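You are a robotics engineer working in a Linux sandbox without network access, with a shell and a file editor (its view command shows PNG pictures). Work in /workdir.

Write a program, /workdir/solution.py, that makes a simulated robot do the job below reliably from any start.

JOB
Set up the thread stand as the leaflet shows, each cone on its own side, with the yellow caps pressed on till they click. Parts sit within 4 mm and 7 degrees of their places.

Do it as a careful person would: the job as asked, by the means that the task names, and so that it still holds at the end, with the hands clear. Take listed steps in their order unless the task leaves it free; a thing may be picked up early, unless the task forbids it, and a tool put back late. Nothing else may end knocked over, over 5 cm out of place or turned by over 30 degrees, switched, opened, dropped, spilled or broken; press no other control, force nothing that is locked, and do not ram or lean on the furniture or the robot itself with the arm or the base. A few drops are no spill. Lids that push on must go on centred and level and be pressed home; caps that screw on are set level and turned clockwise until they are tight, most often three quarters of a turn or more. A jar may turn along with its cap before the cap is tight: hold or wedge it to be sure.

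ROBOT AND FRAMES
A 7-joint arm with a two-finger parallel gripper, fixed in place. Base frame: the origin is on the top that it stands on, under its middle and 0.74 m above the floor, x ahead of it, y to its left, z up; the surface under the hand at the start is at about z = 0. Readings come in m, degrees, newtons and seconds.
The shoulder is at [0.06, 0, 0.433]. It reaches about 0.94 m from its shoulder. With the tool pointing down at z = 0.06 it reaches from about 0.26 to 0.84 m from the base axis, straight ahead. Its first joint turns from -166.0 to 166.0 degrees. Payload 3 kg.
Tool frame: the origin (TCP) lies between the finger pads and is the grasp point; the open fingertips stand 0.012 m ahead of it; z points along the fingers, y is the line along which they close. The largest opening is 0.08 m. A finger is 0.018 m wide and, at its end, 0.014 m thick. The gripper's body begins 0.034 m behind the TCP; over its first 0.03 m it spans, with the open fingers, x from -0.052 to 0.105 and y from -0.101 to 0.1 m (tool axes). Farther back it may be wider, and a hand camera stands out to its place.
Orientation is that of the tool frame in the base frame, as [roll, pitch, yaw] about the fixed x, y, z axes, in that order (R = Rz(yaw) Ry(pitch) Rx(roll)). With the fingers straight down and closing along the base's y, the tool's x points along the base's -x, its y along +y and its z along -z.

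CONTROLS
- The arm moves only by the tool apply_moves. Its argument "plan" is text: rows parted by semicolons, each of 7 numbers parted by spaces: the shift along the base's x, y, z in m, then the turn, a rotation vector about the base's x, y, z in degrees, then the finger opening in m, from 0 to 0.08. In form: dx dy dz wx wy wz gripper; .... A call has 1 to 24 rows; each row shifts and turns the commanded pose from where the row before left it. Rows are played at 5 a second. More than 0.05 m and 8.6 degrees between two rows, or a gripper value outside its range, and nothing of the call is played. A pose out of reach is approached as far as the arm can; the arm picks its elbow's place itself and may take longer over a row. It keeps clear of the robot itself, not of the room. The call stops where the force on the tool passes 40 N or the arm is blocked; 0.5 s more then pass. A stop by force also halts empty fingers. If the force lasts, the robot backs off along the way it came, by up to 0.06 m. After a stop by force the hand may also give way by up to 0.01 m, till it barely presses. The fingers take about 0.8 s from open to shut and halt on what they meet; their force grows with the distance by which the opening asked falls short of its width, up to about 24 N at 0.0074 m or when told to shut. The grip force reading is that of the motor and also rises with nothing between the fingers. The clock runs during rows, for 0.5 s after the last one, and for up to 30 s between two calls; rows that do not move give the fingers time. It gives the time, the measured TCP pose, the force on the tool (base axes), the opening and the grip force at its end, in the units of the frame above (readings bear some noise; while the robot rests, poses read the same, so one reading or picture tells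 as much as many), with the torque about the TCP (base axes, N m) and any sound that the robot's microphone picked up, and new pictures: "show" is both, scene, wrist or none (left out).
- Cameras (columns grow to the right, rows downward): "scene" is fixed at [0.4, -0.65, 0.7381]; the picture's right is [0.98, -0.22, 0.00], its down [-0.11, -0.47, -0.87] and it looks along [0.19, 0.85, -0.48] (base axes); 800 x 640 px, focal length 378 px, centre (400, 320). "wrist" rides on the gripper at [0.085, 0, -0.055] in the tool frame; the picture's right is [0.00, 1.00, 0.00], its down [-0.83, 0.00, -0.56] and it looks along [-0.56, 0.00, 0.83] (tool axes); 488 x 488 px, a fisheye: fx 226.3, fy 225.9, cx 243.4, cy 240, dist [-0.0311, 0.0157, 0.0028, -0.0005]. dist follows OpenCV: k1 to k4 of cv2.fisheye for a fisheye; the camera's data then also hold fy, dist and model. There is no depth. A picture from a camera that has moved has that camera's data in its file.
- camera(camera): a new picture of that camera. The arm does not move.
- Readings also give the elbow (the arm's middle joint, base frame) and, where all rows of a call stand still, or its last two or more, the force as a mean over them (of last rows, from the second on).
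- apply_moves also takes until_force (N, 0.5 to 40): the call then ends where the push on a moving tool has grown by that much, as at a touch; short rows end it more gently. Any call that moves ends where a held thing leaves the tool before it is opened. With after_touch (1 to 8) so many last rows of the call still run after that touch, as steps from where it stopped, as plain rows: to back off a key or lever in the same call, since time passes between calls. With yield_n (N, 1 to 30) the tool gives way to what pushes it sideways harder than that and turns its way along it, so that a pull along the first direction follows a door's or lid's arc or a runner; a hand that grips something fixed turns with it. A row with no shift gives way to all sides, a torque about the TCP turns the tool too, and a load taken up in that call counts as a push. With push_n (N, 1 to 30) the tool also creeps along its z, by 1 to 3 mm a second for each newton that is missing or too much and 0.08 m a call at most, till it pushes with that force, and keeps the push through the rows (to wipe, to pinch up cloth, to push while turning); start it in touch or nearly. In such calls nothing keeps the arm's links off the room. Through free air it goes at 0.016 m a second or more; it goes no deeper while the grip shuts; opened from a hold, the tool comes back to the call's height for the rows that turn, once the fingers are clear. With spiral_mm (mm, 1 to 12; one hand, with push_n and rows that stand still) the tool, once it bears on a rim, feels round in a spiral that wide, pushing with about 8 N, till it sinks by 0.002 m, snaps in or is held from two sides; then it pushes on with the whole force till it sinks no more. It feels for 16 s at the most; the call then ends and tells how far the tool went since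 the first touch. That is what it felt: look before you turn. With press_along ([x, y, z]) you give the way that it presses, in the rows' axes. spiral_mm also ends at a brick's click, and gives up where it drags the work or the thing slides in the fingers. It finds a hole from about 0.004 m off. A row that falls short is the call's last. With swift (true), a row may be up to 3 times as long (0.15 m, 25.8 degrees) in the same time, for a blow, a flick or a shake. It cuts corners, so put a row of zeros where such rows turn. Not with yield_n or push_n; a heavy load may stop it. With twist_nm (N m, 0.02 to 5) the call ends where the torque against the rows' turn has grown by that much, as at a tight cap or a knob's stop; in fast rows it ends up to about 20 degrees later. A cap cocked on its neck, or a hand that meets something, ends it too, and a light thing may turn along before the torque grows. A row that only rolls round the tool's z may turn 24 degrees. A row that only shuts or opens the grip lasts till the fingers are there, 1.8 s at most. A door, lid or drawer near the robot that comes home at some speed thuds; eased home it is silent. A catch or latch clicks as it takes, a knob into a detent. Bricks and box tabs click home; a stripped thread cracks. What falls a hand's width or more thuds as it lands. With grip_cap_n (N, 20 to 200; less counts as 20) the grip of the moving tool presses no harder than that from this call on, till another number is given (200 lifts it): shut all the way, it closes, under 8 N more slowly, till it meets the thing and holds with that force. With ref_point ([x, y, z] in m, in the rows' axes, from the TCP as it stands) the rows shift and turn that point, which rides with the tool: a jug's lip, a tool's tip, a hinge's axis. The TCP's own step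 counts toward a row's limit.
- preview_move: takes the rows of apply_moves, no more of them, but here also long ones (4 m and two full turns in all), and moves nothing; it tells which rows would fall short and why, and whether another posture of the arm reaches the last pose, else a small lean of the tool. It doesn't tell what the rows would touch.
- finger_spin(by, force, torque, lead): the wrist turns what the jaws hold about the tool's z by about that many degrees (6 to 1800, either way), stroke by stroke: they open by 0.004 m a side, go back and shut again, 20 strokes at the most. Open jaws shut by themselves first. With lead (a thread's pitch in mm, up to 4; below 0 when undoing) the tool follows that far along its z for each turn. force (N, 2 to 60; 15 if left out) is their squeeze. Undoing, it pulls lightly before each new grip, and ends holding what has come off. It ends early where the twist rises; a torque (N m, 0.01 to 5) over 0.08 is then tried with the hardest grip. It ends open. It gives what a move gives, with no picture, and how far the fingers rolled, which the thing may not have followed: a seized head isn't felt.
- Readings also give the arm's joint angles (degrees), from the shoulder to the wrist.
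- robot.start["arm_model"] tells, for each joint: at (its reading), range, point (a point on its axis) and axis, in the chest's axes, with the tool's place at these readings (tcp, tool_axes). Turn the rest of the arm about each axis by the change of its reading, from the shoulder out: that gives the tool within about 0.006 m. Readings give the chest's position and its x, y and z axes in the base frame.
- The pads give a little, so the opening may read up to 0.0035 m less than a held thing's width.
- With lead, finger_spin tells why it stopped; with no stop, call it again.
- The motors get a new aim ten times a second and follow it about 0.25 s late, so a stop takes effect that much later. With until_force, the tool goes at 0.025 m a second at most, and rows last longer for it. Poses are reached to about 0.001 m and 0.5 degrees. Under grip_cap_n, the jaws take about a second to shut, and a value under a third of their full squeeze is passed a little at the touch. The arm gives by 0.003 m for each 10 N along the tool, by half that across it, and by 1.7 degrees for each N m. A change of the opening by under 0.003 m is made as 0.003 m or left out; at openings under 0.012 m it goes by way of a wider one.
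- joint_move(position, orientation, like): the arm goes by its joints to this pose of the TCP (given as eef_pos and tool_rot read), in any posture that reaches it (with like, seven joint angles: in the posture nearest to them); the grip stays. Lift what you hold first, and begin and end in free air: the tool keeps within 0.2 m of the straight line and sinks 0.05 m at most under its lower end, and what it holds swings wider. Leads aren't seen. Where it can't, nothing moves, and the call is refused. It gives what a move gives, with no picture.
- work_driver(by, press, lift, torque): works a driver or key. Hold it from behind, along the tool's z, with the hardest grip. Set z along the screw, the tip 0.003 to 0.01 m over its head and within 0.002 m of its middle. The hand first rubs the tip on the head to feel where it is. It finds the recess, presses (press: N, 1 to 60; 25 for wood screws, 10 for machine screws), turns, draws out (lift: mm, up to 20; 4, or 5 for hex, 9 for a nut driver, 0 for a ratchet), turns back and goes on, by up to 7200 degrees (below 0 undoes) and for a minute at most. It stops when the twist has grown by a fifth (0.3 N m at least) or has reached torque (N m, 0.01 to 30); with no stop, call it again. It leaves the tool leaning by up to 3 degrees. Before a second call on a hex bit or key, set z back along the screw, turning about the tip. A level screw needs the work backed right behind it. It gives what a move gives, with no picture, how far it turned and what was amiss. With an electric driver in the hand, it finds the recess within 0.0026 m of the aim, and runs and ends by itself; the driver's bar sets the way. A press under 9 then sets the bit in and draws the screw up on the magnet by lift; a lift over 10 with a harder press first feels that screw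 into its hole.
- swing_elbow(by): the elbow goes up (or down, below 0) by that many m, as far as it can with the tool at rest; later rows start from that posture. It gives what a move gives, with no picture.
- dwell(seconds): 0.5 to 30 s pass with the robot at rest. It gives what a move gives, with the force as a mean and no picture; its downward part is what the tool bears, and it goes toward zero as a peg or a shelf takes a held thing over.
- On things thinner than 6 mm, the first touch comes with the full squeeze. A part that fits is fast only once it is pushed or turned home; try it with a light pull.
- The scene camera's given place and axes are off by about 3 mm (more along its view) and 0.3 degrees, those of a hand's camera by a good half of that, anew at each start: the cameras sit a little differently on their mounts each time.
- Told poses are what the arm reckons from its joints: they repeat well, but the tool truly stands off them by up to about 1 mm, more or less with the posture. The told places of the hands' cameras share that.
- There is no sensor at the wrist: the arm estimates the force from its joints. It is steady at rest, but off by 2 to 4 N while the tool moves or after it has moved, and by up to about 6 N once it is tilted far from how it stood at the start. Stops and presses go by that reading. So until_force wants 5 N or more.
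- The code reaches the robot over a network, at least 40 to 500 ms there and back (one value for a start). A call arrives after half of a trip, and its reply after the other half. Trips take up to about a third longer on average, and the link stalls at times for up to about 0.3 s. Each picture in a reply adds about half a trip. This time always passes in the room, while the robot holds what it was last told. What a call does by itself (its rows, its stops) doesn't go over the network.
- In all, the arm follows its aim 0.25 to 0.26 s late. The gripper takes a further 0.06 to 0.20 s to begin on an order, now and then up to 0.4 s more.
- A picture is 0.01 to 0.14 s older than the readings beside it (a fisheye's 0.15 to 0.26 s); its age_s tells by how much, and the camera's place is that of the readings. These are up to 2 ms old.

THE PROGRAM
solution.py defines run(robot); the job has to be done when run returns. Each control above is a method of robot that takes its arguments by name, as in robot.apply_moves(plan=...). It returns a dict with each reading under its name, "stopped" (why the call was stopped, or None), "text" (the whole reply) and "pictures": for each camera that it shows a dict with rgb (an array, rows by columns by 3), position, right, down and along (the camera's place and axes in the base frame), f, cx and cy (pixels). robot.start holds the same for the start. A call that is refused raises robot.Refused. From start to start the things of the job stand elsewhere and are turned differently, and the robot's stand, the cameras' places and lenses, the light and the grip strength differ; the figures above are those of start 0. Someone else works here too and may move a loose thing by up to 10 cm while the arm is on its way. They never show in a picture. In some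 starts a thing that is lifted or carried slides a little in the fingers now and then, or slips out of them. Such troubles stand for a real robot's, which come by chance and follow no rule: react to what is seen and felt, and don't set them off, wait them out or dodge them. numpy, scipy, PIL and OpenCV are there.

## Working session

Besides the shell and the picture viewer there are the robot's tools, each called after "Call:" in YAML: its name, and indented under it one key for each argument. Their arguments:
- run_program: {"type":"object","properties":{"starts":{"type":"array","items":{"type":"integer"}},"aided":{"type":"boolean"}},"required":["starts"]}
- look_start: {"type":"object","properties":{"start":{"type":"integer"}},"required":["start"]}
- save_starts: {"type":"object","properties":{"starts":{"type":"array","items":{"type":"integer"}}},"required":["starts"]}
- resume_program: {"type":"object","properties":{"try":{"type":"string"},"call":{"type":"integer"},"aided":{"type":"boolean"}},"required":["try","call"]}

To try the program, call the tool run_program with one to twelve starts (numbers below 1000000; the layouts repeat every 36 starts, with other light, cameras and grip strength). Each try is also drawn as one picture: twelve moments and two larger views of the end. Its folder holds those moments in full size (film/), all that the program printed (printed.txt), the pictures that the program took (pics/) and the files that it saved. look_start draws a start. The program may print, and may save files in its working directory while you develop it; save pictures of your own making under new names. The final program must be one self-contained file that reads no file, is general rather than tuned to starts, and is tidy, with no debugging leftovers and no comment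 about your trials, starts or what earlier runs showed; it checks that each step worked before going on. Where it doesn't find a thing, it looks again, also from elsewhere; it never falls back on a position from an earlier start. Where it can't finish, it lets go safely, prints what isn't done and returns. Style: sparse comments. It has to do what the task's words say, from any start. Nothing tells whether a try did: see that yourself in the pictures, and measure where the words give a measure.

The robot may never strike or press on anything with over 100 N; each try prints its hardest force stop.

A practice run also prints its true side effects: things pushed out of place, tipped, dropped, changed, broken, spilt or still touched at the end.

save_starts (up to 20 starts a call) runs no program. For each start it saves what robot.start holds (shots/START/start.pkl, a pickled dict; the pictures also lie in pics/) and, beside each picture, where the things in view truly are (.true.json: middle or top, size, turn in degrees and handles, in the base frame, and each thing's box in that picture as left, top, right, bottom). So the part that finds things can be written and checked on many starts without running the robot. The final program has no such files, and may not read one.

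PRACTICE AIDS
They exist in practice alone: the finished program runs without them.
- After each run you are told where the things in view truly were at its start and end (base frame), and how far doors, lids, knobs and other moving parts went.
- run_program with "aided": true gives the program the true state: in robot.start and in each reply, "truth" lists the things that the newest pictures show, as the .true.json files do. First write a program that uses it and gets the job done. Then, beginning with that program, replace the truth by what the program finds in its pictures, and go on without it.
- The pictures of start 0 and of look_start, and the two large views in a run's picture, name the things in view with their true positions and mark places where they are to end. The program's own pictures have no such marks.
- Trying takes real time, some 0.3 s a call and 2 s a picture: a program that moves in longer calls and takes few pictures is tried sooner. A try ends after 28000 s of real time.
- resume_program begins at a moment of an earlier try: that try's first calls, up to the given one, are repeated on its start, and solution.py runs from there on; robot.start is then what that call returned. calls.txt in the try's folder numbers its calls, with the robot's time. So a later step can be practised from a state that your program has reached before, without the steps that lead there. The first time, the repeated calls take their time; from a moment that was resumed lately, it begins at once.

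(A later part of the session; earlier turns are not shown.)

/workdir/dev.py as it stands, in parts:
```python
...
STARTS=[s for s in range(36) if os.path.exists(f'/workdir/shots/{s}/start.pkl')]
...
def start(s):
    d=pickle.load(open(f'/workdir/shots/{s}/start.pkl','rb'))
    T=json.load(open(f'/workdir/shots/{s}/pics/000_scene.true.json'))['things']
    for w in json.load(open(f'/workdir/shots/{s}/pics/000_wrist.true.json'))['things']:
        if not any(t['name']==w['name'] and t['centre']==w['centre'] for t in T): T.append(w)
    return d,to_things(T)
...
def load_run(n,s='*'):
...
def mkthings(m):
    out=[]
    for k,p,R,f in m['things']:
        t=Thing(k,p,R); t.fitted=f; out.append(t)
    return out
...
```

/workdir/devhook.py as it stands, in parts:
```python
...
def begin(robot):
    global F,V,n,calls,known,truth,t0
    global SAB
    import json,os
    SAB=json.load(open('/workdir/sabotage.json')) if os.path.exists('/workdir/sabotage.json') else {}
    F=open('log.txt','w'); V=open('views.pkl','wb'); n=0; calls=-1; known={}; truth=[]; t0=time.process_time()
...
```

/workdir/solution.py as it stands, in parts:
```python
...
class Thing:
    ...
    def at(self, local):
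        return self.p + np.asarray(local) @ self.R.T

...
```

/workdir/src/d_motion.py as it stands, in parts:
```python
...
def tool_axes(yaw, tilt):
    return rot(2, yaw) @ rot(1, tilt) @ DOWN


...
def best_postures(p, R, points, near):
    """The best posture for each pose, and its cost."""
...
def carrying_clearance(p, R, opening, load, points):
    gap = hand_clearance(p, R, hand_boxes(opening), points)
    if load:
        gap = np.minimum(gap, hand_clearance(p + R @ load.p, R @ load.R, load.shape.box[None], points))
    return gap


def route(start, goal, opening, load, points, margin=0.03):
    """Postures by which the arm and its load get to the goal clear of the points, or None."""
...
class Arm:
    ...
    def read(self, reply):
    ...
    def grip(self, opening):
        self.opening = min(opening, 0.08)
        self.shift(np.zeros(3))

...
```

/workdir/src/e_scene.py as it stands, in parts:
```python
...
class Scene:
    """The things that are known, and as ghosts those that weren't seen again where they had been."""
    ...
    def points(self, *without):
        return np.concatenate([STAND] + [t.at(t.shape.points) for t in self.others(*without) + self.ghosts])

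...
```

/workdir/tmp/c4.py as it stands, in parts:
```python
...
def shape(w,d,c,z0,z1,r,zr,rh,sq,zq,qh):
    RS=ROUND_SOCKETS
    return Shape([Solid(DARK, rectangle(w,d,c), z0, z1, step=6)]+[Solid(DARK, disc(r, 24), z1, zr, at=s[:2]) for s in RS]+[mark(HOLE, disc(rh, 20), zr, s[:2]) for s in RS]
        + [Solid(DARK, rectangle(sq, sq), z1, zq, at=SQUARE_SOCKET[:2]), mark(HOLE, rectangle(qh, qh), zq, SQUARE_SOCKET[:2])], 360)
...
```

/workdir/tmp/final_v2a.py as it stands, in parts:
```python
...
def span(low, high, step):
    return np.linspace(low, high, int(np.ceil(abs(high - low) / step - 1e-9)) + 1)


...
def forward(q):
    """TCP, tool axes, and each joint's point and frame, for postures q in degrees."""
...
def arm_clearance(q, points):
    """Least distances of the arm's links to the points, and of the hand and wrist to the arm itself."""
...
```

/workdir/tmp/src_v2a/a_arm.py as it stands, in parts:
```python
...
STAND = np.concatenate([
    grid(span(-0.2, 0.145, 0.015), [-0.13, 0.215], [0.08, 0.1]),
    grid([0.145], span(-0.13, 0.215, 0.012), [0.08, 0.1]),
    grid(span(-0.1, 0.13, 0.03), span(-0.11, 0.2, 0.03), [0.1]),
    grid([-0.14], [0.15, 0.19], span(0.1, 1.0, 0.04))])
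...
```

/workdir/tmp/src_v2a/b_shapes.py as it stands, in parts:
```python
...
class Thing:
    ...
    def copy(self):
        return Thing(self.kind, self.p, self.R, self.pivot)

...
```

```bash
cd /workdir && cat devhook.py dev.py tmp/lg.sh tmp/ev.sh tmp/ed.py tmp/r2.py
```

```text
import pickle, time, numpy as np
KIND={'thread stand foot':'foot','cone spindle':'spindle','cone holder':'holder','red thread cone':'red cone','blue thread cone':'blue cone','guide mast':'mast','thread guide':'guide','spindle cap':'cap','thread stand leaflet':'leaflet','thread cone tray':'cone tray','spindle tray':'spindle tray'}
SAB={}; F=None; V=None; truth=[]; t=0; n=0; calls=0; known={}; t0=time.process_time()
def begin(robot):
    global F,V,n,calls,known,truth,t0
    global SAB
    import json,os
    SAB=json.load(open('/workdir/sabotage.json')) if os.path.exists('/workdir/sabotage.json') else {}
    F=open('log.txt','w'); V=open('views.pkl','wb'); n=0; calls=-1; known={}; truth=[]; t0=time.process_time()
def log(*a):
    if F: print('%6.1f c%d'%(t,calls),*a,file=F,flush=True)
def reply(r):
    global truth,t,calls
    t=r.get('t',t); calls+=1
    if r.get('pictures') and r.get('truth') is not None: truth=r['truth']
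    if r.get('stopped'): log('   stopped:',str(r['stopped'])[:200])
    for l in r.get('text','').split('\n'):
        if any(w in l for w in('sound','click','thud','heard','microphone')): log('   SOUND',l)
def view(job,v,pic):
    global n
    n+=1
    for k in {x['name'] for x in truth}:
        now=[x for x in truth if x['name']==k]
        if job.load is not None and KIND.get(k)==job.load.kind: known.pop(k,None); continue
        for x in now:
            old=known.get(k,[]); d=[np.linalg.norm(np.array(o['centre'])-x['centre']) for o in old]
            if len(old)>=(2 if k in('cone spindle','cone holder','spindle cap') else 1) and min(d)>.003 and len(now)==len(old):
                o=old[int(np.argmin(d))]; log('   MOVED',k,o['centre'],o['yaw'],'->',x['centre'],x['yaw'],'tilt',x['tilt'],'tcp',np.round(v.tool_p,3)); known[k]=[y for y in old if y is not o]+[x]
            elif not d or min(d)>.003: known[k]=old+[x]
    if V:
        pickle.dump(dict(n=n,call=calls,pic={k:x for k,x in pic.items() if k!='rgb'},p=v.tool_p,R=v.tool_R,width=job.arm.width,mount=job.mount.error.copy(),place=job.mount.place,axes=job.mount.axes,balance=v.balance,truth=truth,
            things=[(x.kind,x.p.copy(),x.R.copy(),x.fitted) for x in job.scene.things],load=job.load and (job.load.kind,job.load.p,job.load.R)),V); V.flush()
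    log('-- view',n,'tcp',np.round(v.tool_p,3),'cpu %.0f'%(time.process_time()-t0))
def found(what,th,score,*more):
    c=[x for x in truth if KIND.get(x['name'])==th.kind]; s=''
    if c:
        m=th.middle; x=min(c,key=lambda x:np.linalg.norm(np.array(x['centre'])-m)); e=(m-x['centre'])*1000
        s='err %5.1f %5.1f %5.1f'%tuple(e)
        if th.shape.symmetry: s+=' yaw %4.1f'%((np.degrees(np.arctan2(th.R[1,0],th.R[0,0]))-x['yaw']+th.shape.symmetry/2)%th.shape.symmetry-th.shape.symmetry/2)
        s+=' lean %.1f/%s'%(th.lean,x['tilt'])
    else: s='at %.0f %.0f %.0f lean %.1f'%(*(th.middle*1000),th.lean)
    log('  ',what,th.kind,'%.2f'%score,s,*more)

def sabotage(job,path):
    """Deliberate drops for practice, as listed in /workdir/sabotage.json: {kind: how many times}."""
    if not path or not job.load or SAB.get(job.load.kind,0)<=0 or job.misses or getattr(job.hold,'dropped',None)==calls: return
    import inspect
    if inspect.stack()[2].function!='put': return
    SAB[job.load.kind]-=1; g=job.travel.__func__.__globals__; arm=job.arm; norm=g['norm']
    rng=np.random.default_rng(int(abs(arm.q).sum()*100)); qs=[arm.q]+path
    P=[g['forward'](q)[0] for q in qs]; L=np.r_[0,np.cumsum([norm(a-b) for a,b in zip(P,P[1:])])]
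    u=rng.uniform(0.05,0.95)*L[-1]; i=np.searchsorted(L,u)-1; q=qs[i]+(qs[i+1]-qs[i])*(u-L[i])/(L[i+1]-L[i])
    for w in qs[1:i+1]+[q]: arm.swing(w)
    d=g['unit'](P[i+1]-P[i])*min(0.03,(L[i+1]-u)/2); w=arm.width
    arm.read(arm.robot.apply_moves(plan='; '.join(['%.4f %.4f %.4f 0 0 0 %.4f'%(*d,min(.08,w+.008))]*2+['0 0 0 0 0 0 %.4f'%min(.08,w+.008)]*3))); arm.aim=(arm.p,arm.R); arm.grip(0)
    log('DROP',job.load.kind,np.round(arm.p,3).tolist()); raise g['Trouble']('dropped on purpose')
def end(job):
    log('END cpu %.0f'%(time.process_time()-t0))
import json,pickle,os,glob,time
import numpy as np, cv2
KIND={'thread stand foot':'foot','cone spindle':'spindle','cone holder':'holder','red thread cone':'red cone','blue thread cone':'blue cone','guide mast':'mast','thread guide':'guide','spindle cap':'cap','thread stand leaflet':'leaflet','thread cone tray':'cone tray','spindle tray':'spindle tray'}
import sys; sys.path.insert(0,"/workdir"); import devhook as dev
for _f in sorted(glob.glob('/workdir/src/*.py')): exec(compile(open(_f).read(),_f,'exec'))
STARTS=[s for s in range(36) if os.path.exists(f'/workdir/shots/{s}/start.pkl')]
def to_things(T):
    out=[]
    for t in T:
        k=KIND[t['name']]; R=rot(2,t['yaw']); p=np.array([*t['centre'][:2],t['foot_top_z'][0]])
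        if k=='guide': p+=R@[0,0.0271,0]
        th=Thing(k,p,R); th.raw=t; out.append(th)
    return out
def start(s):
    d=pickle.load(open(f'/workdir/shots/{s}/start.pkl','rb'))
    T=json.load(open(f'/workdir/shots/{s}/pics/000_scene.true.json'))['things']
    for w in json.load(open(f'/workdir/shots/{s}/pics/000_wrist.true.json'))['things']:
        if not any(t['name']==w['name'] and t['centre']==w['centre'] for t in T): T.append(w)
    return d,to_things(T)
def montage(ims,cols,out):
    h=max(i.shape[0] for i in ims); w=max(i.shape[1] for i in ims)
    ims=[np.pad(i,((0,h-i.shape[0]),(0,w-i.shape[1]),(0,0))) for i in ims]
    while len(ims)%cols: ims.append(ims[0]*0)
    cv2.imwrite(out,np.vstack([np.hstack(ims[i:i+cols]) for i in range(0,len(ims),cols)]))
from scipy.spatial.transform import Rotation as Rot
def start_view(d,mount=None):
    return View(d['pictures']['wrist'],np.array(d['eef_pos']),Rot.from_euler('xyz',d['tool_rot'],degrees=True).as_matrix(),d['grip_width'],mount or Mount(d['pictures']['wrist'],np.array(d['eef_pos']),Rot.from_euler('xyz',d['tool_rot'],degrees=True).as_matrix()),None)
def draw(view,things,others,box=(0,0,488,400),k=2,text=''):
    im=cv2.resize(np.clip(view.rgb[box[1]:box[3],box[0]:box[2],::-1],0,255).astype(np.uint8),None,fx=k,fy=k,interpolation=cv2.INTER_CUBIC)
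    for t in things:
        o=Outline(t,view,others)
        for u,r in zip((view.project(t.at(o.local))-box[:2]+.5)*k-.5,o.rim): cv2.circle(im,(int(round(u[0])),int(round(u[1]))),0 if k<2 else 1,(255,0,255) if r else (255,255,0),-1)
    cv2.putText(im,text,(3,14),0,.5,(0,0,255),1); return im
def load_run(n,s='*'):
    d=glob.glob('/workdir/runs/%03d_start%s'%(n,s))[0]; f=open(d+'/views.pkl','rb'); out={}
    pics=sorted(glob.glob(d+'/pics/*_wrist.png'))
    while True:
        try: m=pickle.load(f)
        except EOFError: break
        out[m['n']]=m
    pics=pics[len(pics)-len(out):] if len(pics)>=len(out) else pics[1:]
    for m,p in zip(out.values(),pics): m['file']=p
    return out
def mkview(m,mount=None):
    if mount is None: mount=mkmount(m)
    pic=dict(m['pic']); pic['rgb']=cv2.imread(m['file'])[...,::-1].copy()
    return View(pic,m['p'],m['R'],m['width'],mount,m['balance'])
def mkthings(m):
    out=[]
    for k,p,R,f in m['things']:
        t=Thing(k,p,R); t.fitted=f; out.append(t)
    return out
def mkmount(m):
    mount=Mount(m['pic'],m['p'],m['R']); mount.error=m['mount'].copy()
    if 'place' in m: mount.place,mount.axes=m['place'],m['axes']
    return mount
#!/bin/bash
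# lg.sh run start [pattern-to-drop]
grep -v -E "${3:-follow|discover|-- view|travel|calibrated| aim | load |rod slide|between|gripped|put }" /workdir/runs/$(printf %03d $1)_start$2/log.txt | sed 's/stopped: stopped in row/stop row/; s/: the force on the tool changed by as much.*/ (touch)/' | cut -c1-125
#!/bin/bash
# the unusual events of a run
for d in /workdir/runs/$(printf %03d $1)_start${2:-*}; do echo "== $(basename $d)"
awk '/TROUBLE|DROP/{f=1} /DROP|TROUBLE|REFUSED|NO ROUTE|MOVED|set down|drag|touched|press home|slid |thud|END/{print;next} f&&/peck .0. 0. 0./{print;next} f&&/discover.*True|pick |gripped|on site|DOUBT/{print} /on site/{if($0!~/ 0\.[01][0-9] /)f=0}' $d/log.txt | sed 's/hold \[ *[-0-9.]* *[-0-9.]* *\([-0-9.]*\) *\] \(0\.[0-9][0-9][0-9]\)[0-9]*/hold \1 \2/; s/  */ /g' | cut -c1-120 | grep -v -E "thud|dropped on purpose"; done
def ed(f,*pairs):
    p='/workdir/src/'+f+'.py'; s=open(p).read()
    for a,b in zip(pairs[::2],pairs[1::2]):
        assert s.count(a)==1,(s.count(a),a)
        s=s.replace(a,b)
    open(p,'w').write(s)
exec(open('dev.py').read())
import re,sys
# deviation of joint-linear paths from the straight line, for direct moves in the logs
for f in sorted(glob.glob('runs/020*/log.txt')):
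  for l in open(f):
    m=re.search(r'(travel 1|REFUSED) \[(.*)\] \[(.*)\]',l)
    if m:
        a,b=(np.array(m.group(i).split(),float) for i in (2,3)); p=forward(a+span(0,1,.02)[:,None]*(b-a))[0]
        d=p[-1]-p[0]; t=np.clip((p-p[0])@d/(d@d+1e-9),0,1); dev_=norm(p-p[0]-t[:,None]*d).max(); sink=min(p[0,2],p[-1,2])-p[:,2].min()
        own=arm_clearance(a+span(0,1,.02)[:,None]*(b-a),STAND)[1].min()
        if dev_>.15 or sink>.03 or m.group(1)=='REFUSED': print(f[5:15],l[:13],m.group(1),'dev %.3f sink %.3f own %.3f'%(dev_,sink,own))
```

```bash
cd /workdir && grep -n -E "c13[0-9] |c14[0-2] " runs/020_start4/log.txt | cut -c1-190 | grep -v -E "follow|discover" ; sed -n '135,142p' runs/020_start4/calls.txt | cut -c1-300; python3 tmp/r2.py
```

```text
259: 237.3 c130 DROP holder [0.292, -0.281, 0.234]
260: 237.3 c130 TROUBLE dropped on purpose [ 0.292 -0.281  0.234]
261: 239.8 c132 travel 3 [-33.   6. -18. 141.   2.  62.  -0.] [ 61.  63. -96. 162.  75.  66. -48.]
262: 247.0 c136 -- view 44 tcp [ 0.27  -0.253  0.242] cpu 26
263: 247.0 c136 travel 2 [ 61.  61. -97. 162.  74.  64. -47.] [ -55.   -6.   -0.  160.    0.   26. -123.]
264: 254.8 c139    MOVED cone holder [0.295, -0.186, 0.023] -119.0 -> [0.32, -0.159, 0.023] -110.0 tilt 11 tcp [ 0.279 -0.313  0.242]
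265: 254.8 c139    MOVED cone holder [0.241, -0.178, 0.018] -92.0 -> [0.265, -0.159, 0.018] -82.0 tilt 0 tcp [ 0.279 -0.313  0.242]
266: 254.8 c139    MOVED guide mast [0.355, -0.203, 0.091] -92.0 -> [0.383, -0.163, 0.091] -82.0 tilt 0 tcp [ 0.279 -0.313  0.242]
267: 254.8 c139    MOVED spindle tray [0.288, -0.13, 0.014] -92.0 -> [0.305, -0.102, 0.014] -82.0 tilt 0 tcp [ 0.279 -0.313  0.242]
268: 254.8 c139 -- view 45 tcp [ 0.279 -0.313  0.242] cpu 26
269: 254.8 c139 travel 3 [ -52.   -6.   -4.  160.   -1.   26. -122.] [ 57.  33. -95. 155.  54.  42.  88.]
135 246.1 s joint_move
136 247.0 s apply_moves
137 252.9 s joint_move
138 253.9 s joint_move
139 254.8 s apply_moves
140 256.2 s joint_move
141 262.1 s joint_move
142 263.4 s joint_move
020_start4   43.7 c21 tr travel 1 dev 0.202 sink 0.000 own 0.097
020_start4  559.0 c288 t travel 1 dev 0.074 sink 0.063 own 0.205
020_start4  654.2 c322 t travel 1 dev 0.036 sink 0.032 own 0.260
020_start4  674.0 c332 R REFUSED dev 0.074 sink 0.000 own 0.033
020_start4  681.7 c334 R REFUSED dev 0.108 sink 0.084 own 0.061
020_start4  686.7 c335 t travel 1 dev 0.088 sink 0.059 own 0.051
020_start4  686.7 c335 R REFUSED dev 0.088 sink 0.059 own 0.051
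020_start4  689.3 c336 t travel 1 dev 0.075 sink 0.057 own 0.056
020_start4  922.4 c469 t travel 1 dev 0.072 sink 0.066 own 0.324
020_start4 1053.3 c562 t travel 1 dev 0.062 sink 0.052 own 0.176
020_start4 1148.4 c637 t travel 1 dev 0.054 sink 0.051 own 0.206
020_start4 1285.5 c713 R REFUSED dev 0.070 sink 0.007 own 0.317
020_start4 1294.5 c715 R REFUSED dev 0.081 sink 0.068 own 0.272
020_start4 1300.9 c716 R REFUSED dev 0.020 sink 0.002 own 0.235
020_start4 1303.8 c717 R REFUSED dev 0.014 sink 0.000 own 0.241
020_start4 1420.9 c803 R REFUSED dev 0.064 sink 0.062 own 0.225
020_start4 1426.1 c804 R REFUSED dev 0.023 sink 0.001 own 0.232
020_start4 1429.2 c805 R REFUSED dev 0.015 sink 0.000 own 0.241
020_start4 1430.2 c806 R REFUSED dev 0.015 sink 0.000 own 0.241
020_start4 1603.7 c899 t travel 1 dev 0.056 sink 0.053 own 0.203
020_start6   98.1 c44 tr travel 1 dev 0.050 sink 0.046 own 0.259
020_start6  113.0 c48 tr travel 1 dev 0.036 sink 0.032 own 0.257
020_start6  424.4 c254 t travel 1 dev 0.042 sink 0.037 own 0.249
020_start6 1201.5 c644 t travel 1 dev 0.043 sink 0.036 own 0.147
020_start6 1223.1 c654 R REFUSED dev 0.076 sink 0.000 own 0.127
020_start6 1225.7 c655 R REFUSED dev 0.088 sink 0.000 own 0.127
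020_start6 1227.0 c656 R REFUSED dev 0.087 sink 0.000 own 0.127
020_start6 1228.4 c657 R REFUSED dev 0.088 sink 0.000 own 0.127
020_start6 1232.4 c660 t travel 1 dev 0.069 sink 0.039 own 0.210
020_start6 1335.0 c706 R REFUSED dev 0.122 sink 0.071 own 0.131
020_start8   94.4 c42 tr travel 1 dev 0.072 sink 0.070 own 0.117
020_start8  430.8 c217 t travel 1 dev 0.038 sink 0.033 own 0.288
020_start8  669.3 c333 t travel 1 dev 0.041 sink 0.040 own 0.244
020_start8  922.2 c470 t travel 1 dev 0.042 sink 0.037 own 0.250
```

```bash
cd /workdir && ls runs | tail -30; ls runs/020_start4; grep -h "REFUSED" runs/0*/log.txt | cut -c1-150 | sort | uniq | head -30
```

```text
011_start17
011_start3
012_start0
012_start1
012_start2
012_start22
012_start26
012_start4
013_start26
014_start4
014_start5
014_start8
014_start9
015_start0
016_start1
016_start2
016_start27
016_start3
016_start30
017_start40
017_start41
017_start42
017_start43
018_start41
018_start42
019_start4
019_start6
020_start4
020_start6
020_start8
calls.txt
film
film.png
log.txt
pics
printed.txt
solution.py
views.pkl
 674.0 c332 REFUSED [ -96.   50.   37.  112.  -28.   26. -134.] [ -78.  -10.   45.  166. -110.   77.  -16.]
 681.7 c334 REFUSED [-126.   24.   65.  137.  -13.   30. -140.] [ -74.   17.   40.  162. -117.   98.   -8.]
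 686.7 c335 REFUSED [-164.   27.  105.  140.  -16.   44. -135.] [ -74.   17.   40.  162. -117.   98.   -8.]
1223.1 c654 REFUSED [ -58.   35.  110.  142.  -17.   51. -115.] [-70.  41.  34. 138.  14.  84.  22.]
1225.7 c655 REFUSED [ -53.   34.  108.  135.  -15.   55. -116.] [-70.  41.  34. 138.  14.  84.  22.]
1227.0 c656 REFUSED [ -52.   34.  107.  135.  -15.   55. -116.] [-70.  41.  34. 138.  14.  84.  22.]
1228.4 c657 REFUSED [ -53.   34.  108.  135.  -15.   55. -116.] [-70.  41.  34. 138.  14.  84.  22.]
1285.5 c713 REFUSED [-66.  56.  -2.  88.   3.  35.  82.] [-113.   52.   34.   88.   26.  121. -138.]
1294.5 c715 REFUSED [-64.  21.  -4. 120.   2.  39.  82.] [-111.   58.   32.   85.   22.  119. -140.]
1300.9 c716 REFUSED [-62.  -4.  -6. 137.  -0.  47.  84.] [-108.   68.   29.   79.   18.  116. -143.]
1303.8 c717 REFUSED [-62. -10.  -6. 134.  -1.  55.  85.] [-108.   68.   29.   79.   18.  116. -143.]
1335.0 c706 REFUSED [ 108.   34. -109.  155.   45.   48.   55.] [ 21. -11.  -1. 128.   1.  62. -40.]
1420.9 c803 REFUSED [-64.   8.  -3. 141.   1.  31.  90.] [-111.   59.   32.   85.   22.  119. -140.]
1426.1 c804 REFUSED [-63.  -4.  -4. 138.  -0.  46.  91.] [-108.   69.   29.   78.   18.  116. -143.]
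1429.2 c805 REFUSED [-63. -10.  -4. 134.  -1.  55.  92.] [-108.   69.   29.   78.   18.  116. -143.]
1430.2 c806 REFUSED [-63. -10.  -4. 134.  -1.  55.  92.] [-108.   69.   29.   78.   18.  116. -143.]
```

```bash
cd /workdir && cat > tmp/p1.py <<'E'
exec(open('dev.py').read())
M=load_run(20,4); m=M[44]
sc=Scene(); sc.things=mkthings(m)
print([(t.kind,np.round(t.middle,3).tolist()) for t in sc.things])
a=np.array([61,61,-97,162,74,64,-47.]); b=np.array([-55,-6,0,160,0,26,-123.])
pts=sc.points()
path=route(a,b,0.08,None,pts); print(np.round(path))
qs=[a]+path
for x,y in zip(qs,qs[1:]):
    q=x+span(0,1,.05)[:,None]*(y-x); p,R=forward(q)[:2]
    g=carrying_clearance(p,R,0.08,None,pts); r,o=arm_clearance(q,pts)
    for i in range(len(q)): print(np.round(p[i],3),np.round(R[i,:,2],2),'%.3f %.3f %.3f'%(g[i],r[i],o[i]))
E
python3 tmp/p1.py; cat runs/020_start4/printed.txt | head -40
```

```text
[('spindle tray', [0.288, -0.13, 0.014]), ('cone tray', [0.269, -0.678, 0.007]), ('foot', [0.257, -0.413, 0.018]), ('red cone', [0.345, -0.725, 0.044]), ('blue cone', [0.332, -0.616, 0.044]), ('holder', [0.241, -0.18, 0.018]), ('cap', [0.255, -0.605, 0.012]), ('cap', [0.273, -0.754, 0.012]), ('guide', [0.213, -0.686, 0.013]), ('mast', [0.355, -0.203, 0.09]), ('leaflet', [0.555, -0.431, 0.132]), ('spindle', [0.265, -0.355, 0.072]), ('spindle', [0.218, -0.456, 0.072])]
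[[ -55.  -13.   -0.  159.    0.   34. -123.]
 [ -55.   -6.    0.  160.    0.   26. -123.]]
[ 0.271 -0.256  0.245] [ 0.   -0.01 -1.  ] 0.068 0.207 0.089
[ 0.242 -0.253  0.219] [-0.09  0.07 -0.99] 0.069 0.189 0.089
[ 0.216 -0.245  0.196] [-0.16  0.15 -0.98] 0.062 0.164 0.090
[ 0.196 -0.234  0.177] [-0.21  0.23 -0.95] 0.070 0.142 0.091
[ 0.18  -0.221  0.161] [-0.25  0.31 -0.92] 0.081 0.123 0.093
[ 0.17  -0.208  0.148] [-0.27  0.38 -0.89] 0.071 0.109 0.094
[ 0.165 -0.195  0.138] [-0.28  0.43 -0.86] 0.056 0.099 0.093
[ 0.164 -0.183  0.131] [-0.29  0.48 -0.83] 0.047 0.093 0.095
[ 0.167 -0.174  0.126] [-0.29  0.52 -0.81] 0.044 0.091 0.088
[ 0.174 -0.168  0.124] [-0.28  0.54 -0.8 ] 0.045 0.092 0.082
[ 0.184 -0.165  0.124] [-0.26  0.55 -0.79] 0.049 0.097 0.080
[ 0.196 -0.166  0.127] [-0.24  0.55 -0.8 ] 0.047 0.103 0.082
[ 0.209 -0.171  0.133] [-0.22  0.54 -0.81] 0.047 0.102 0.087
[ 0.223 -0.179  0.141] [-0.19  0.51 -0.84] 0.044 0.106 0.096
[ 0.237 -0.192  0.153] [-0.16  0.48 -0.86] 0.040 0.115 0.108
[ 0.249 -0.207  0.167] [-0.13  0.43 -0.9 ] 0.053 0.130 0.125
[ 0.26  -0.226  0.185] [-0.09  0.36 -0.93] 0.063 0.150 0.141
[ 0.268 -0.246  0.205] [-0.06  0.29 -0.96] 0.071 0.173 0.155
[ 0.274 -0.268  0.228] [-0.03  0.2  -0.98] 0.089 0.188 0.162
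[ 0.277 -0.289  0.253] [-0.01  0.11 -0.99] 0.116 0.168 0.163
[ 0.278 -0.311  0.28 ] [ 0. -0. -1.] 0.142 0.148 0.161
[ 0.278 -0.311  0.28 ] [ 0. -0. -1.] 0.142 0.148 0.161
[ 0.278 -0.311  0.278] [ 0. -0. -1.] 0.140 0.150 0.161
[ 0.278 -0.311  0.276] [ 0. -0. -1.] 0.138 0.152 0.161
[ 0.278 -0.311  0.274] [ 0. -0. -1.] 0.136 0.154 0.161
[ 0.278 -0.311  0.272] [ 0. -0. -1.] 0.134 0.156 0.161
[ 0.278 -0.311  0.27 ] [ 0. -0. -1.] 0.132 0.158 0.160
[ 0.278 -0.311  0.268] [ 0. -0. -1.] 0.130 0.160 0.160
[ 0.278 -0.311  0.266] [ 0. -0. -1.] 0.129 0.162 0.160
[ 0.278 -0.311  0.264] [ 0. -0. -1.] 0.127 0.164 0.160
[ 0.278 -0.311  0.262] [ 0. -0. -1.] 0.125 0.166 0.160
[ 0.278 -0.311  0.26 ] [ 0. -0. -1.] 0.123 0.168 0.160
[ 0.278 -0.311  0.258] [ 0. -0. -1.] 0.121 0.170 0.159
[ 0.278 -0.311  0.256] [ 0. -0. -1.] 0.119 0.172 0.159
[ 0.278 -0.311  0.254] [ 0. -0. -1.] 0.117 0.174 0.159
[ 0.278 -0.311  0.252] [ 0. -0. -1.] 0.116 0.175 0.159
[ 0.278 -0.311  0.25 ] [ 0. -0. -1.] 0.114 0.177 0.159
[ 0.278 -0.311  0.248] [ 0. -0. -1.] 0.112 0.179 0.159
[ 0.278 -0.311  0.246] [ 0. -0. -1.] 0.110 0.181 0.158
[ 0.278 -0.311  0.244] [ 0. -0. -1.] 0.108 0.183 0.158
[ 0.278 -0.311  0.242] [ 0. -0. -1.] 0.106 0.185 0.158
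[ 0.278 -0.311  0.24 ] [ 0. -0. -1.] 0.105 0.187 0.158
spindle, left: dropped on purpose
holder, left: dropped on purpose
holder, right: the holder isn't where it was
holder, right: the holder isn't where it was
holder, right: the holder isn't where it was
red cone, left: dropped on purpose
red cone, left: the red cone had to be drawn out
cap, left: dropped on purpose
cap, right: the cap needs another grip
cap, right: the cap won't go on
cap, right: the cap won't go on
cap, right: the cap needs another grip
cap, right: the cap needs another grip
cap, right: there is no free way for the arm
cap, right: the cap won't go on
cap, right: there is no free way for the arm
cap, right: the cap isn't in its place
cap, right: the cap can't be reached where it is
cap, right: the cap can't be reached where it is
cap, right: the cap can't be reached where it is
mast, back: dropped on purpose
guide, back: dropped on purpose
Not fitted: cap (right)
```

```bash
cd /workdir && python3 - <<'E'
exec(open('dev.py').read())
for s in STARTS:
    d,T=start(s); f=[t for t in T if t.kind=='foot']
    if f: print(s,np.round(f[0].p[:2],2),end='; ')
E
cat > tmp/jt.py <<'E'

def run(robot):
    dev.begin(robot)
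    arm=Arm(robot)
    def go(q):
        p,R=forward(q)[:2]
        try:
            r=robot.joint_move(position=p.tolist(),orientation=Rotation.from_matrix(R).as_euler("xyz",degrees=True).tolist(),like=q.tolist())
        except robot.Refused as e:
            return 'REFUSED '+str(e)[:300]
        t0=dev.t; arm.read(r)
        return 'ok %.1fs dq %s %s'%(dev.t-t0,np.round(arm.q-q).tolist(),r.get('stopped'))
    def walk(b,step=40):
        a=arm.q.copy(); n=int(np.ceil(abs(b-a).max()/step))
        for k in range(1,n+1):
            s=go(a+(b-a)*k/n)
            if not s.startswith('ok') or k==n: print('   walk',k,n,s)
    home=np.array([-60,-10,0,130,0,60,-45.])
    for a,b in [([-62,-10,-6,134,-1,55,85],[-108,68,29,79,18,116,-143]),([-58,35,110,142,-17,51,-115],[-70,41,34,138,14,84,22]),([-96,50,37,112,-28,26,-134],[-78,-10,45,166,-110,77,-16]),([61,61,-97,162,74,64,-47],[-55,-13,0,159,0,34,-123])]:
        a,b=np.array(a,float),np.array(b,float)
        print('case',a,b,np.round(forward(b)[0],3))
        walk(home); walk(a)
        s=go(b); print('  direct',s)
        if not s.startswith('ok'): walk(b)
E
(echo "import sys; sys.path.insert(0,'/workdir'); import devhook as dev"; cat src/a_arm.py src/b_shapes.py src/d_motion.py tmp/jt.py) > solution.py
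```

```text
0 [0.23 0.39]; 1 [0.51 0.24]; 2 [0.42 0.25]; 3 [0.56 0.17]; 4 [ 0.26 -0.41]; 5 [0.29 0.39]; 6 [0.49 0.2 ]; 7 [0.27 0.45]; 8 [0.51 0.16]; 9 [0.56 0.16]; 10 [0.46 0.14]; 11 [0.54 0.16]; 12 [0.53 0.14]; 13 [ 0.49 -0.27]; 14 [0.55 0.15]; 15 [0.54 0.16]; 16 [0.52 0.16]; 17 [ 0.47 -0.28]; 18 [0.5  0.19]; 19 [0.55 0.14]; 20 [0.52 0.15]; 21 [0.3  0.45]; 22 [0.47 0.28]; 23 [0.5  0.19]; 24 [ 0.46 -0.28]; 25 [0.54 0.17]; 26 [0.53 0.16]; 27 [0.53 0.19]; 28 [0.49 0.23]; 29 [0.52 0.11]; 30 [0.27 0.4 ]; 31 [ 0.5  -0.27]; 32 [0.47 0.18]; 33 [0.28 0.4 ]; 35 [ 0.39 -0.26]; 
```

Call:
run_program:
  starts: [0]
  aided: true

```text
start 0: the program ran to its end; ended at 66 s after 29 calls; force stops 0; side effects: none; picture: runs/021_start0/film.png
truly, at the start (base frame, m): thread stand foot middle [0.226, 0.394, 0.018], turned -91.0 degrees; cone spindle middle [0.37, 0.712, 0.067], turned -107.0 degrees; cone holder middle [0.254, 0.726, 0.018], turned -107.0 degrees; red thread cone middle [0.374, 0.085, 0.044], turned -78.0 degrees; cone spindle middle [0.35, 0.645, 0.067], turned -107.0 degrees; cone holder middle [0.225, 0.63, 0.018], turned -107.0 degrees; blue thread cone middle [0.35, 0.192, 0.044], turned -78.0 degrees; guide mast middle [0.33, 0.578, 0.091], turned -107.0 degrees; thread guide middle [0.237, 0.111, 0.013], turned -78.0 degrees; spindle cap middle [0.273, 0.196, 0.013], turned -78.0 degrees; spindle cap middle [0.305, 0.049, 0.013], turned -78.0 degrees; thread stand leaflet middle [0.555, 0.39, 0.133], turned -90.0 degrees; thread cone tray middle [0.294, 0.124, 0.007], turned -78.0 degrees
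truly, at the end (base frame, m): thread stand foot middle [0.226, 0.394, 0.018], turned -91.0 degrees; cone spindle middle [0.37, 0.712, 0.067], turned -107.0 degrees; cone holder middle [0.254, 0.726, 0.018], turned -107.0 degrees; red thread cone middle [0.374, 0.085, 0.044], turned -78.0 degrees; cone spindle middle [0.35, 0.645, 0.067], turned -107.0 degrees; cone holder middle [0.225, 0.63, 0.018], turned -107.0 degrees; blue thread cone middle [0.35, 0.192, 0.044], turned -78.0 degrees; guide mast middle [0.33, 0.578, 0.091], turned -107.0 degrees; thread guide middle [0.237, 0.111, 0.013], turned -78.0 degrees; spindle cap middle [0.273, 0.196, 0.013], turned -78.0 degrees; spindle cap middle [0.305, 0.049, 0.013], turned -78.0 degrees
case [-62. -10.  -6. 134.  -1.  55.  85.] [-108.   68.   29.   79.   18.  116. -143.] [ 0.218 -0.453  0.177]
   walk 3 3 ok 2.6s dq [-1.0, 0.0, 1.0, -0.0, 0.0, 0.0, 0.0] None
   walk 4 4 ok 1.6s dq [-3.0, 0.0, 3.0, -0.0, 1.0, 0.0, -0.0] None
  direct ok 6.3s dq [-0.0, 0.0, 0.0, -0.0, 0.0, 0.0, 0.0] None
case [ -58.   35.  110.  142.  -17.   51. -115.] [-70.  41.  34. 138.  14.  84.  22.] [ 0.308 -0.024  0.177]
   walk 3 3 ok 1.7s dq [-2.0, -0.0, 2.0, 0.0, 0.0, -0.0, 0.0] None
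   walk 3 3 ok 2.7s dq [2.0, 3.0, -2.0, -0.0, -4.0, 1.0, 3.0] None
  direct ok 4.0s dq [3.0, -1.0, -2.0, -0.0, 2.0, 1.0, -2.0] None
case [ -96.   50.   37.  112.  -28.   26. -134.] [ -78.  -10.   45.  166. -110.   77.  -16.] [ 0.263 -0.353  0.349]
   walk 2 2 ok 1.7s dq [-2.0, 0.0, 2.0, -0.0, 0.0, 0.0, -0.0] None
   walk 3 3 ok 1.6s dq [0.0, -0.0, -0.0, 0.0, 0.0, 0.0, -0.0] None
  direct ok 3.7s dq [4.0, 1.0, -4.0, 0.0, -0.0, 1.0, -0.0] None
case [ 61.  61. -97. 162.  74.  64. -47.] [ -55.  -13.    0.  159.    0.   34. -123.] [ 0.278 -0.312  0.28 ]
   walk 3 3 ok 1.8s dq [-3.0, 0.0, 3.0, -0.0, 1.0, 0.0, -1.0] None
   walk 4 4 ok 1.9s dq [0.0, -2.0, -0.0, 0.0, -1.0, -2.0, 1.0] None
  direct ok 4.5s dq [2.0, 0.0, -3.0, 0.0, -1.0, -0.0, 1.0] None
```

```bash
cd /workdir && cat > tmp/jt.py <<'E'

def run(robot):
    dev.begin(robot)
    arm=Arm(robot)
    def go(q):
        p,R=forward(q)[:2]
        try:
            r=robot.joint_move(position=p.tolist(),orientation=Rotation.from_matrix(R).as_euler("xyz",degrees=True).tolist(),like=q.tolist())
        except robot.Refused as e:
            return 'REFUSED '+str(e)[:400]
        t0=dev.t; arm.read(r)
        return 'ok %.1fs dq %s %s'%(dev.t-t0,np.round(arm.q-q).tolist(),r.get('stopped'))
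    def post(p,R): return best_postures(np.array([p]),R[None],STAND,arm.q)[0][0]
    arm.grip(0)
    R=tool_axes(0,0)
    for gap in (0.04,0.03,0.02,0.015,0.01,0.005):
        go(post([0.45,0.0,0.3],R))
        print('cone',gap,go(post([0.374+0.012,0.085,0.084+0.012+gap],R)))
    for gap in (0.04,0.02,0.01,0.005):
        go(post([0.45,-0.2,0.3],R))
        print('table',gap,go(post([0.45,-0.3,0.012+gap],R)))
    print('start low',go(post([0.45,-0.2,0.3],R)))
    go(post([0.374,-0.04,0.06],R))
    print('through',go(post([0.374,0.27,0.06],R)))
E
(echo "import sys; sys.path.insert(0,'/workdir'); import devhook as dev"; cat src/a_arm.py src/b_shapes.py src/d_motion.py tmp/jt.py) > solution.py
```

```text
(no output)
```

Call:
run_program:
  starts: [0]
  aided: true

```text
start 0: the program ran to its end; ended at 52 s after 24 calls; force stops 0; side effects: none; picture: runs/022_start0/film.png
truly, at the start (base frame, m): thread stand foot middle [0.226, 0.394, 0.018], turned -91.0 degrees; cone spindle middle [0.37, 0.712, 0.067], turned -107.0 degrees; cone holder middle [0.254, 0.726, 0.018], turned -107.0 degrees; red thread cone middle [0.374, 0.085, 0.044], turned -78.0 degrees; cone spindle middle [0.35, 0.645, 0.067], turned -107.0 degrees; cone holder middle [0.225, 0.63, 0.018], turned -107.0 degrees; blue thread cone middle [0.35, 0.192, 0.044], turned -78.0 degrees; guide mast middle [0.33, 0.578, 0.091], turned -107.0 degrees; thread guide middle [0.237, 0.111, 0.013], turned -78.0 degrees; spindle cap middle [0.273, 0.196, 0.013], turned -78.0 degrees; spindle cap middle [0.305, 0.049, 0.013], turned -78.0 degrees; thread stand leaflet middle [0.555, 0.39, 0.133], turned -90.0 degrees; thread cone tray middle [0.294, 0.124, 0.007], turned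 -78.0 degrees
truly, at the end (base frame, m): thread stand foot middle [0.226, 0.394, 0.018], turned -91.0 degrees; red thread cone middle [0.374, 0.085, 0.044], turned -78.0 degrees; blue thread cone middle [0.35, 0.192, 0.044], turned -78.0 degrees; thread guide middle [0.237, 0.111, 0.013], turned -78.0 degrees; spindle cap middle [0.273, 0.196, 0.013], turned -78.0 degrees; spindle cap middle [0.305, 0.049, 0.013], turned -78.0 degrees; thread cone tray middle [0.294, 0.124, 0.007], turned -78.0 degrees; thread stand leaflet middle [0.555, 0.39, 0.133], turned -90.0 degrees; spindle tray middle [0.283, 0.665, 0.014], turned -107.0 degrees
cone 0.04 ok 3.5s dq [-3.0, -3.0, 3.0, 0.0, -2.0, -3.0, 1.0] None
cone 0.03 ok 1.8s dq [-0.0, -0.0, 0.0, -0.0, -0.0, 0.0, 0.0] None
cone 0.02 ok 1.8s dq [0.0, -0.0, 0.0, -0.0, 1.0, 0.0, -1.0] None
cone 0.015 ok 1.9s dq [0.0, 0.0, 0.0, -0.0, 1.0, 0.0, -1.0] None
cone 0.01 ok 1.9s dq [0.0, 0.0, 0.0, -0.0, 1.0, 0.0, -1.0] None
cone 0.005 ok 1.9s dq [-0.0, 0.0, 0.0, -0.0, 1.0, 0.0, -1.0] None
table 0.04 ok 2.2s dq [1.0, 0.0, -0.0, -0.0, 1.0, 0.0, -1.0] None
table 0.02 ok 2.3s dq [-0.0, 0.0, 0.0, 0.0, -1.0, 0.0, 1.0] None
table 0.01 ok 2.4s dq [0.0, -0.0, -0.0, -0.0, 0.0, 0.0, -0.0] None
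table 0.005 ok 2.4s dq [-0.0, -0.0, 0.0, -0.0, -1.0, 0.0, 1.0] None
start low ok 2.4s dq [-2.0, -0.0, 2.0, 0.0, 0.0, 0.0, -0.0] None
through ok 2.3s dq [0.0, -0.0, -0.0, -0.0, 1.0, 0.0, -1.0] None
```

```bash
cd /workdir && tail -5 solution.py && ls runs | tail -3 && python3 - <<'E'
exec(open('dev.py').read())
R=tool_axes(0,0); near=np.array([0,0,0,140,0,40,0.])
a,b=(best_postures(np.array([p]),R[None],STAND,near)[0][0] for p in ([0.374,-0.04,0.06],[0.374,0.27,0.06]))
d,T=start(0); pts=np.concatenate([t.at(t.shape.points) for t in T])
q=a+span(0,1,.05)[:,None]*(b-a); p,RR=forward(q)[:2]
print(np.round(carrying_clearance(p,RR,0,None,pts),3)); print(np.round(p[::4],3))
E
```

```text
        go(post([0.45,-0.2,0.3],R))
        print('table',gap,go(post([0.45,-0.3,0.012+gap],R)))
    print('start low',go(post([0.45,-0.2,0.3],R)))
    go(post([0.374,-0.04,0.06],R))
    print('through',go(post([0.374,0.27,0.06],R)))
020_start8
021_start0
022_start0
[0.016 0.011 0.01  0.01  0.009 0.009 0.004 0.002 0.002 0.003 0.005 0.006
 0.009 0.009 0.009 0.009 0.011 0.013 0.011 0.011 0.011]
[[ 0.374 -0.04   0.06 ]
 [ 0.396  0.014  0.058]
 [ 0.408  0.073  0.058]
 [ 0.409  0.138  0.058]
 [ 0.398  0.204  0.058]
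 [ 0.374  0.27   0.06 ]]
```

```bash
cd /workdir && grep -n -E "c(70[5-9]|71[0-9]) " runs/020_start4/log.txt | grep -v -E "follow|discover" | cut -c1-170; awk '$2>1270 && $2<1310' runs/020_start4/calls.txt; echo; grep -n -E "c(33[0-7]) " runs/020_start4/log.txt | grep -v -E "follow|discover" | cut -c1-170;  awk '$2>665 && $2<695' runs/020_start4/calls.txt
```

```text
959:1273.5 c706 -- view 173 tcp [ 0.324 -0.634  0.128] cpu 131
964:1273.5 c706    aim cap 0.00 err   1.5   0.1   0.3 lean 90.0/90
965:1277.8 c708 -- view 174 tcp [ 0.324 -0.634  0.063] cpu 131
967:1277.8 c708    aim cap 0.00 err   1.7   0.4   0.3 lean 90.0/90
968:1281.2 c710 -- view 175 tcp [ 0.324 -0.633  0.018] cpu 132
969:1281.2 c710    between cap 0.60 err   1.9   0.8   0.3 lean 90.0/90
970:1283.1 c711 gripped 0.0248 in tool [10.3 -0.2  0.8]
971:1285.5 c713 -- view 176 tcp [ 0.325 -0.633  0.068] cpu 132
972:1285.5 c713    held cap 0.64 err   2.1   1.4   0.1 lean 90.1/90
973:1285.5 c713 load [10.1  0.   0.8] [-1.     0.001 -0.   ] 0.0248
974:1285.5 c713 put cap right cost 0.91
975:1285.5 c713 travel 2 [-66.  56.  -2.  88.   3.  35.  82.] [-108.   68.   29.   79.   18.  116. -143.]
976:1285.5 c713 REFUSED [-66.  56.  -2.  88.   3.  35.  82.] [-113.   52.   34.   88.   26.  121. -138.]
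977:1292.7 c714 travel 3 [-65.  31.  -2. 119.   2.  31.  82.] [-108.   68.   29.   79.   18.  116. -143.]
978:1294.5 c715 REFUSED [-64.  21.  -4. 120.   2.  39.  82.] [-111.   58.   32.   85.   22.  119. -140.]
979:1300.9 c716 travel 1 [-62.  -4.  -6. 137.  -0.  47.  84.] [-108.   68.   29.   79.   18.  116. -143.]
980:1300.9 c716 REFUSED [-62.  -4.  -6. 137.  -0.  47.  84.] [-108.   68.   29.   79.   18.  116. -143.]
981:1303.8 c717 travel 1 [-62. -10.  -6. 134.  -1.  55.  85.] [-108.   68.   29.   79.   18.  116. -143.]
982:1303.8 c717 REFUSED [-62. -10.  -6. 134.  -1.  55.  85.] [-108.   68.   29.   79.   18.  116. -143.]
983:1304.9 c718 TROUBLE there is no free way for the arm [ 0.246 -0.442  0.4  ]
704 1271.7 s apply_moves
705 1272.6 s joint_move
706 1273.5 s apply_moves
707 1276.9 s apply_moves
708 1277.8 s apply_moves
709 1280.4 s apply_moves
710 1281.2 s apply_moves
711 1283.1 s apply_moves
712 1284.7 s apply_moves
713 1285.5 s apply_moves
714 1292.7 s apply_moves
715 1294.5 s joint_move
716 1300.9 s apply_moves
717 1303.8 s apply_moves
718 1304.9 s apply_moves
719 1305.7 s apply_moves
720 1307.2 s apply_moves
721 1308.7 s joint_move
722 1309.6 s apply_moves

543: 672.7 c331 -- view 103 tcp [ 0.41  -0.505  0.076] cpu 99
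544: 672.7 c331    held red cone 0.66 err  -0.1  -0.9   1.6 lean 95.4/95
545: 672.7 c331 load [-64.6   0.9   5.2] [ 1.    -0.017  0.013] 0.0407
546: 672.7 c331 put red cone left cost 2.77
547: 672.7 c331 travel 3 [ -94.   55.   34.  109.  -30.   24. -134.] [ -74.   17.   40.  162. -117.   98.   -8.]
548: 674.0 c332 REFUSED [ -96.   50.   37.  112.  -28.   26. -134.] [ -78.  -10.   45.  166. -110.   77.  -16.]
549: 680.5 c333 travel 2 [-118.   29.   56.  137.  -19.   26. -138.] [ -74.   17.   40.  162. -117.   98.   -8.]
550: 681.7 c334 REFUSED [-126.   24.   65.  137.  -13.   30. -140.] [ -74.   17.   40.  162. -117.   98.   -8.]
551: 686.7 c335 travel 1 [-164.   27.  105.  140.  -16.   44. -135.] [ -74.   17.   40.  162. -117.   98.   -8.]
552: 686.7 c335 REFUSED [-164.   27.  105.  140.  -16.   44. -135.] [ -74.   17.   40.  162. -117.   98.   -8.]
553: 689.3 c336 travel 1 [-164.   37.  108.  136.  -26.   54. -127.] [ -74.   17.   40.  162. -117.   98.   -8.]
327 667.5 s apply_moves
328 668.4 s apply_moves
329 670.2 s apply_moves
330 671.9 s apply_moves
331 672.7 s apply_moves
332 674.0 s joint_move
333 680.5 s apply_moves
334 681.7 s joint_move
335 686.7 s apply_moves
336 689.3 s apply_moves
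```

```bash
cd /workdir && cat > tmp/jt.py <<'E'

def run(robot):
    dev.begin(robot)
    arm=Arm(robot)
    def go(q):
        p,R=forward(q)[:2]
        try:
            r=robot.joint_move(position=p.tolist(),orientation=Rotation.from_matrix(R).as_euler("xyz",degrees=True).tolist(),like=q.tolist())
        except robot.Refused as e:
            return 'REFUSED '+str(e)[:500]
        t0=dev.t; arm.read(r)
        return 'ok %.1fs dq %s %s'%(dev.t-t0,np.round(arm.q-q).tolist(),r.get('stopped'))
    a=arm.q.copy(); b=np.array([-108,68,29,79,18,116,-143.])
    print(np.round(a),np.round(arm.p,3),np.round(forward(b)[0],3),np.round(forward(b)[1],2))
    s=go(b); print('direct',s)
    if not s.startswith('ok'):
        for k in range(1,7): print(k,np.round(forward(a+(b-a)*k/6)[0],3),go(a+(b-a)*k/6))
E
(echo "import sys; sys.path.insert(0,'/workdir'); import devhook as dev"; cat src/a_arm.py src/b_shapes.py src/d_motion.py tmp/jt.py) > solution.py
```

```text
(no output)
```

Call:
resume_program:
  try: "020_start4"
  call: 717
  aided: true

```text
start 4: the program ran to its end; ended at 1306 s after 1 calls; force stops 0; side effects: none; picture: runs/023_start4/film.png
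truly, at the start (base frame, m): thread stand foot middle [0.258, -0.414, 0.018], turned -114.0 degrees; cone spindle middle [0.36, -0.063, 0.067], turned -92.0 degrees; cone holder middle [0.245, -0.079, 0.018], turned -92.0 degrees; red thread cone middle [0.344, -0.726, 0.044], turned -83.0 degrees; cone spindle middle [0.358, -0.133, 0.067], turned -92.0 degrees; cone holder middle [0.241, -0.179, 0.018], turned -92.0 degrees; blue thread cone middle [0.331, -0.617, 0.044], turned -83.0 degrees; guide mast middle [0.355, -0.203, 0.091], turned -92.0 degrees; thread guide middle [0.211, -0.687, 0.013], turned -83.0 degrees; spindle cap middle [0.254, -0.606, 0.013], turned -83.0 degrees; spindle cap middle [0.272, -0.755, 0.013], turned -83.0 degrees; spindle tray middle [0.288, -0.13, 0.014], turned -92.0 degrees; thread cone tray middle [0.268, -0.68, 0.007], turned -83.0 degrees; thread stand leaflet middle [0.555, -0.432, 0.133], turned -88.0 degrees
truly, at the end (base frame, m): thread stand foot middle [0.258, -0.414, 0.018], turned -114.0 degrees; cone spindle middle [0.219, -0.456, 0.073], turned -69.0 degrees; cone holder middle [0.219, -0.456, 0.042], turned -69.0 degrees; red thread cone middle [0.437, -0.392, 0.022], turned -163.0 degrees; cone spindle middle [0.264, -0.356, 0.073], turned -161.0 degrees; cone holder middle [0.264, -0.356, 0.042], turned -117.0 degrees; blue thread cone middle [0.219, -0.457, 0.078], turned -92.0 degrees; guide mast middle [0.383, -0.163, 0.091], turned -82.0 degrees; thread guide middle [0.211, -0.687, 0.013], turned -83.0 degrees; spindle cap middle [0.271, -0.415, 0.023], turned 22.0 degrees; spindle cap middle [0.264, -0.356, 0.132], turned -78.0 degrees; thread cone tray middle [0.268, -0.68, 0.007], turned -83.0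 degrees; thread stand leaflet middle [0.555, -0.432, 0.133], turned -88.0 degrees; spindle tray middle [0.305, -0.102, 0.014], turned -82.0 degrees
[-62.  -9.  -6. 134.  -1.  55.  84.] [ 0.245 -0.443  0.399] [ 0.218 -0.453  0.177] [[-0.02 -0.91  0.41]
 [ 0.    0.41  0.91]
 [-1.    0.02 -0.  ]]
direct ok 6.2s dq [-0.0, 0.0, 0.0, -0.0, -0.0, 0.0, 0.0] None
```

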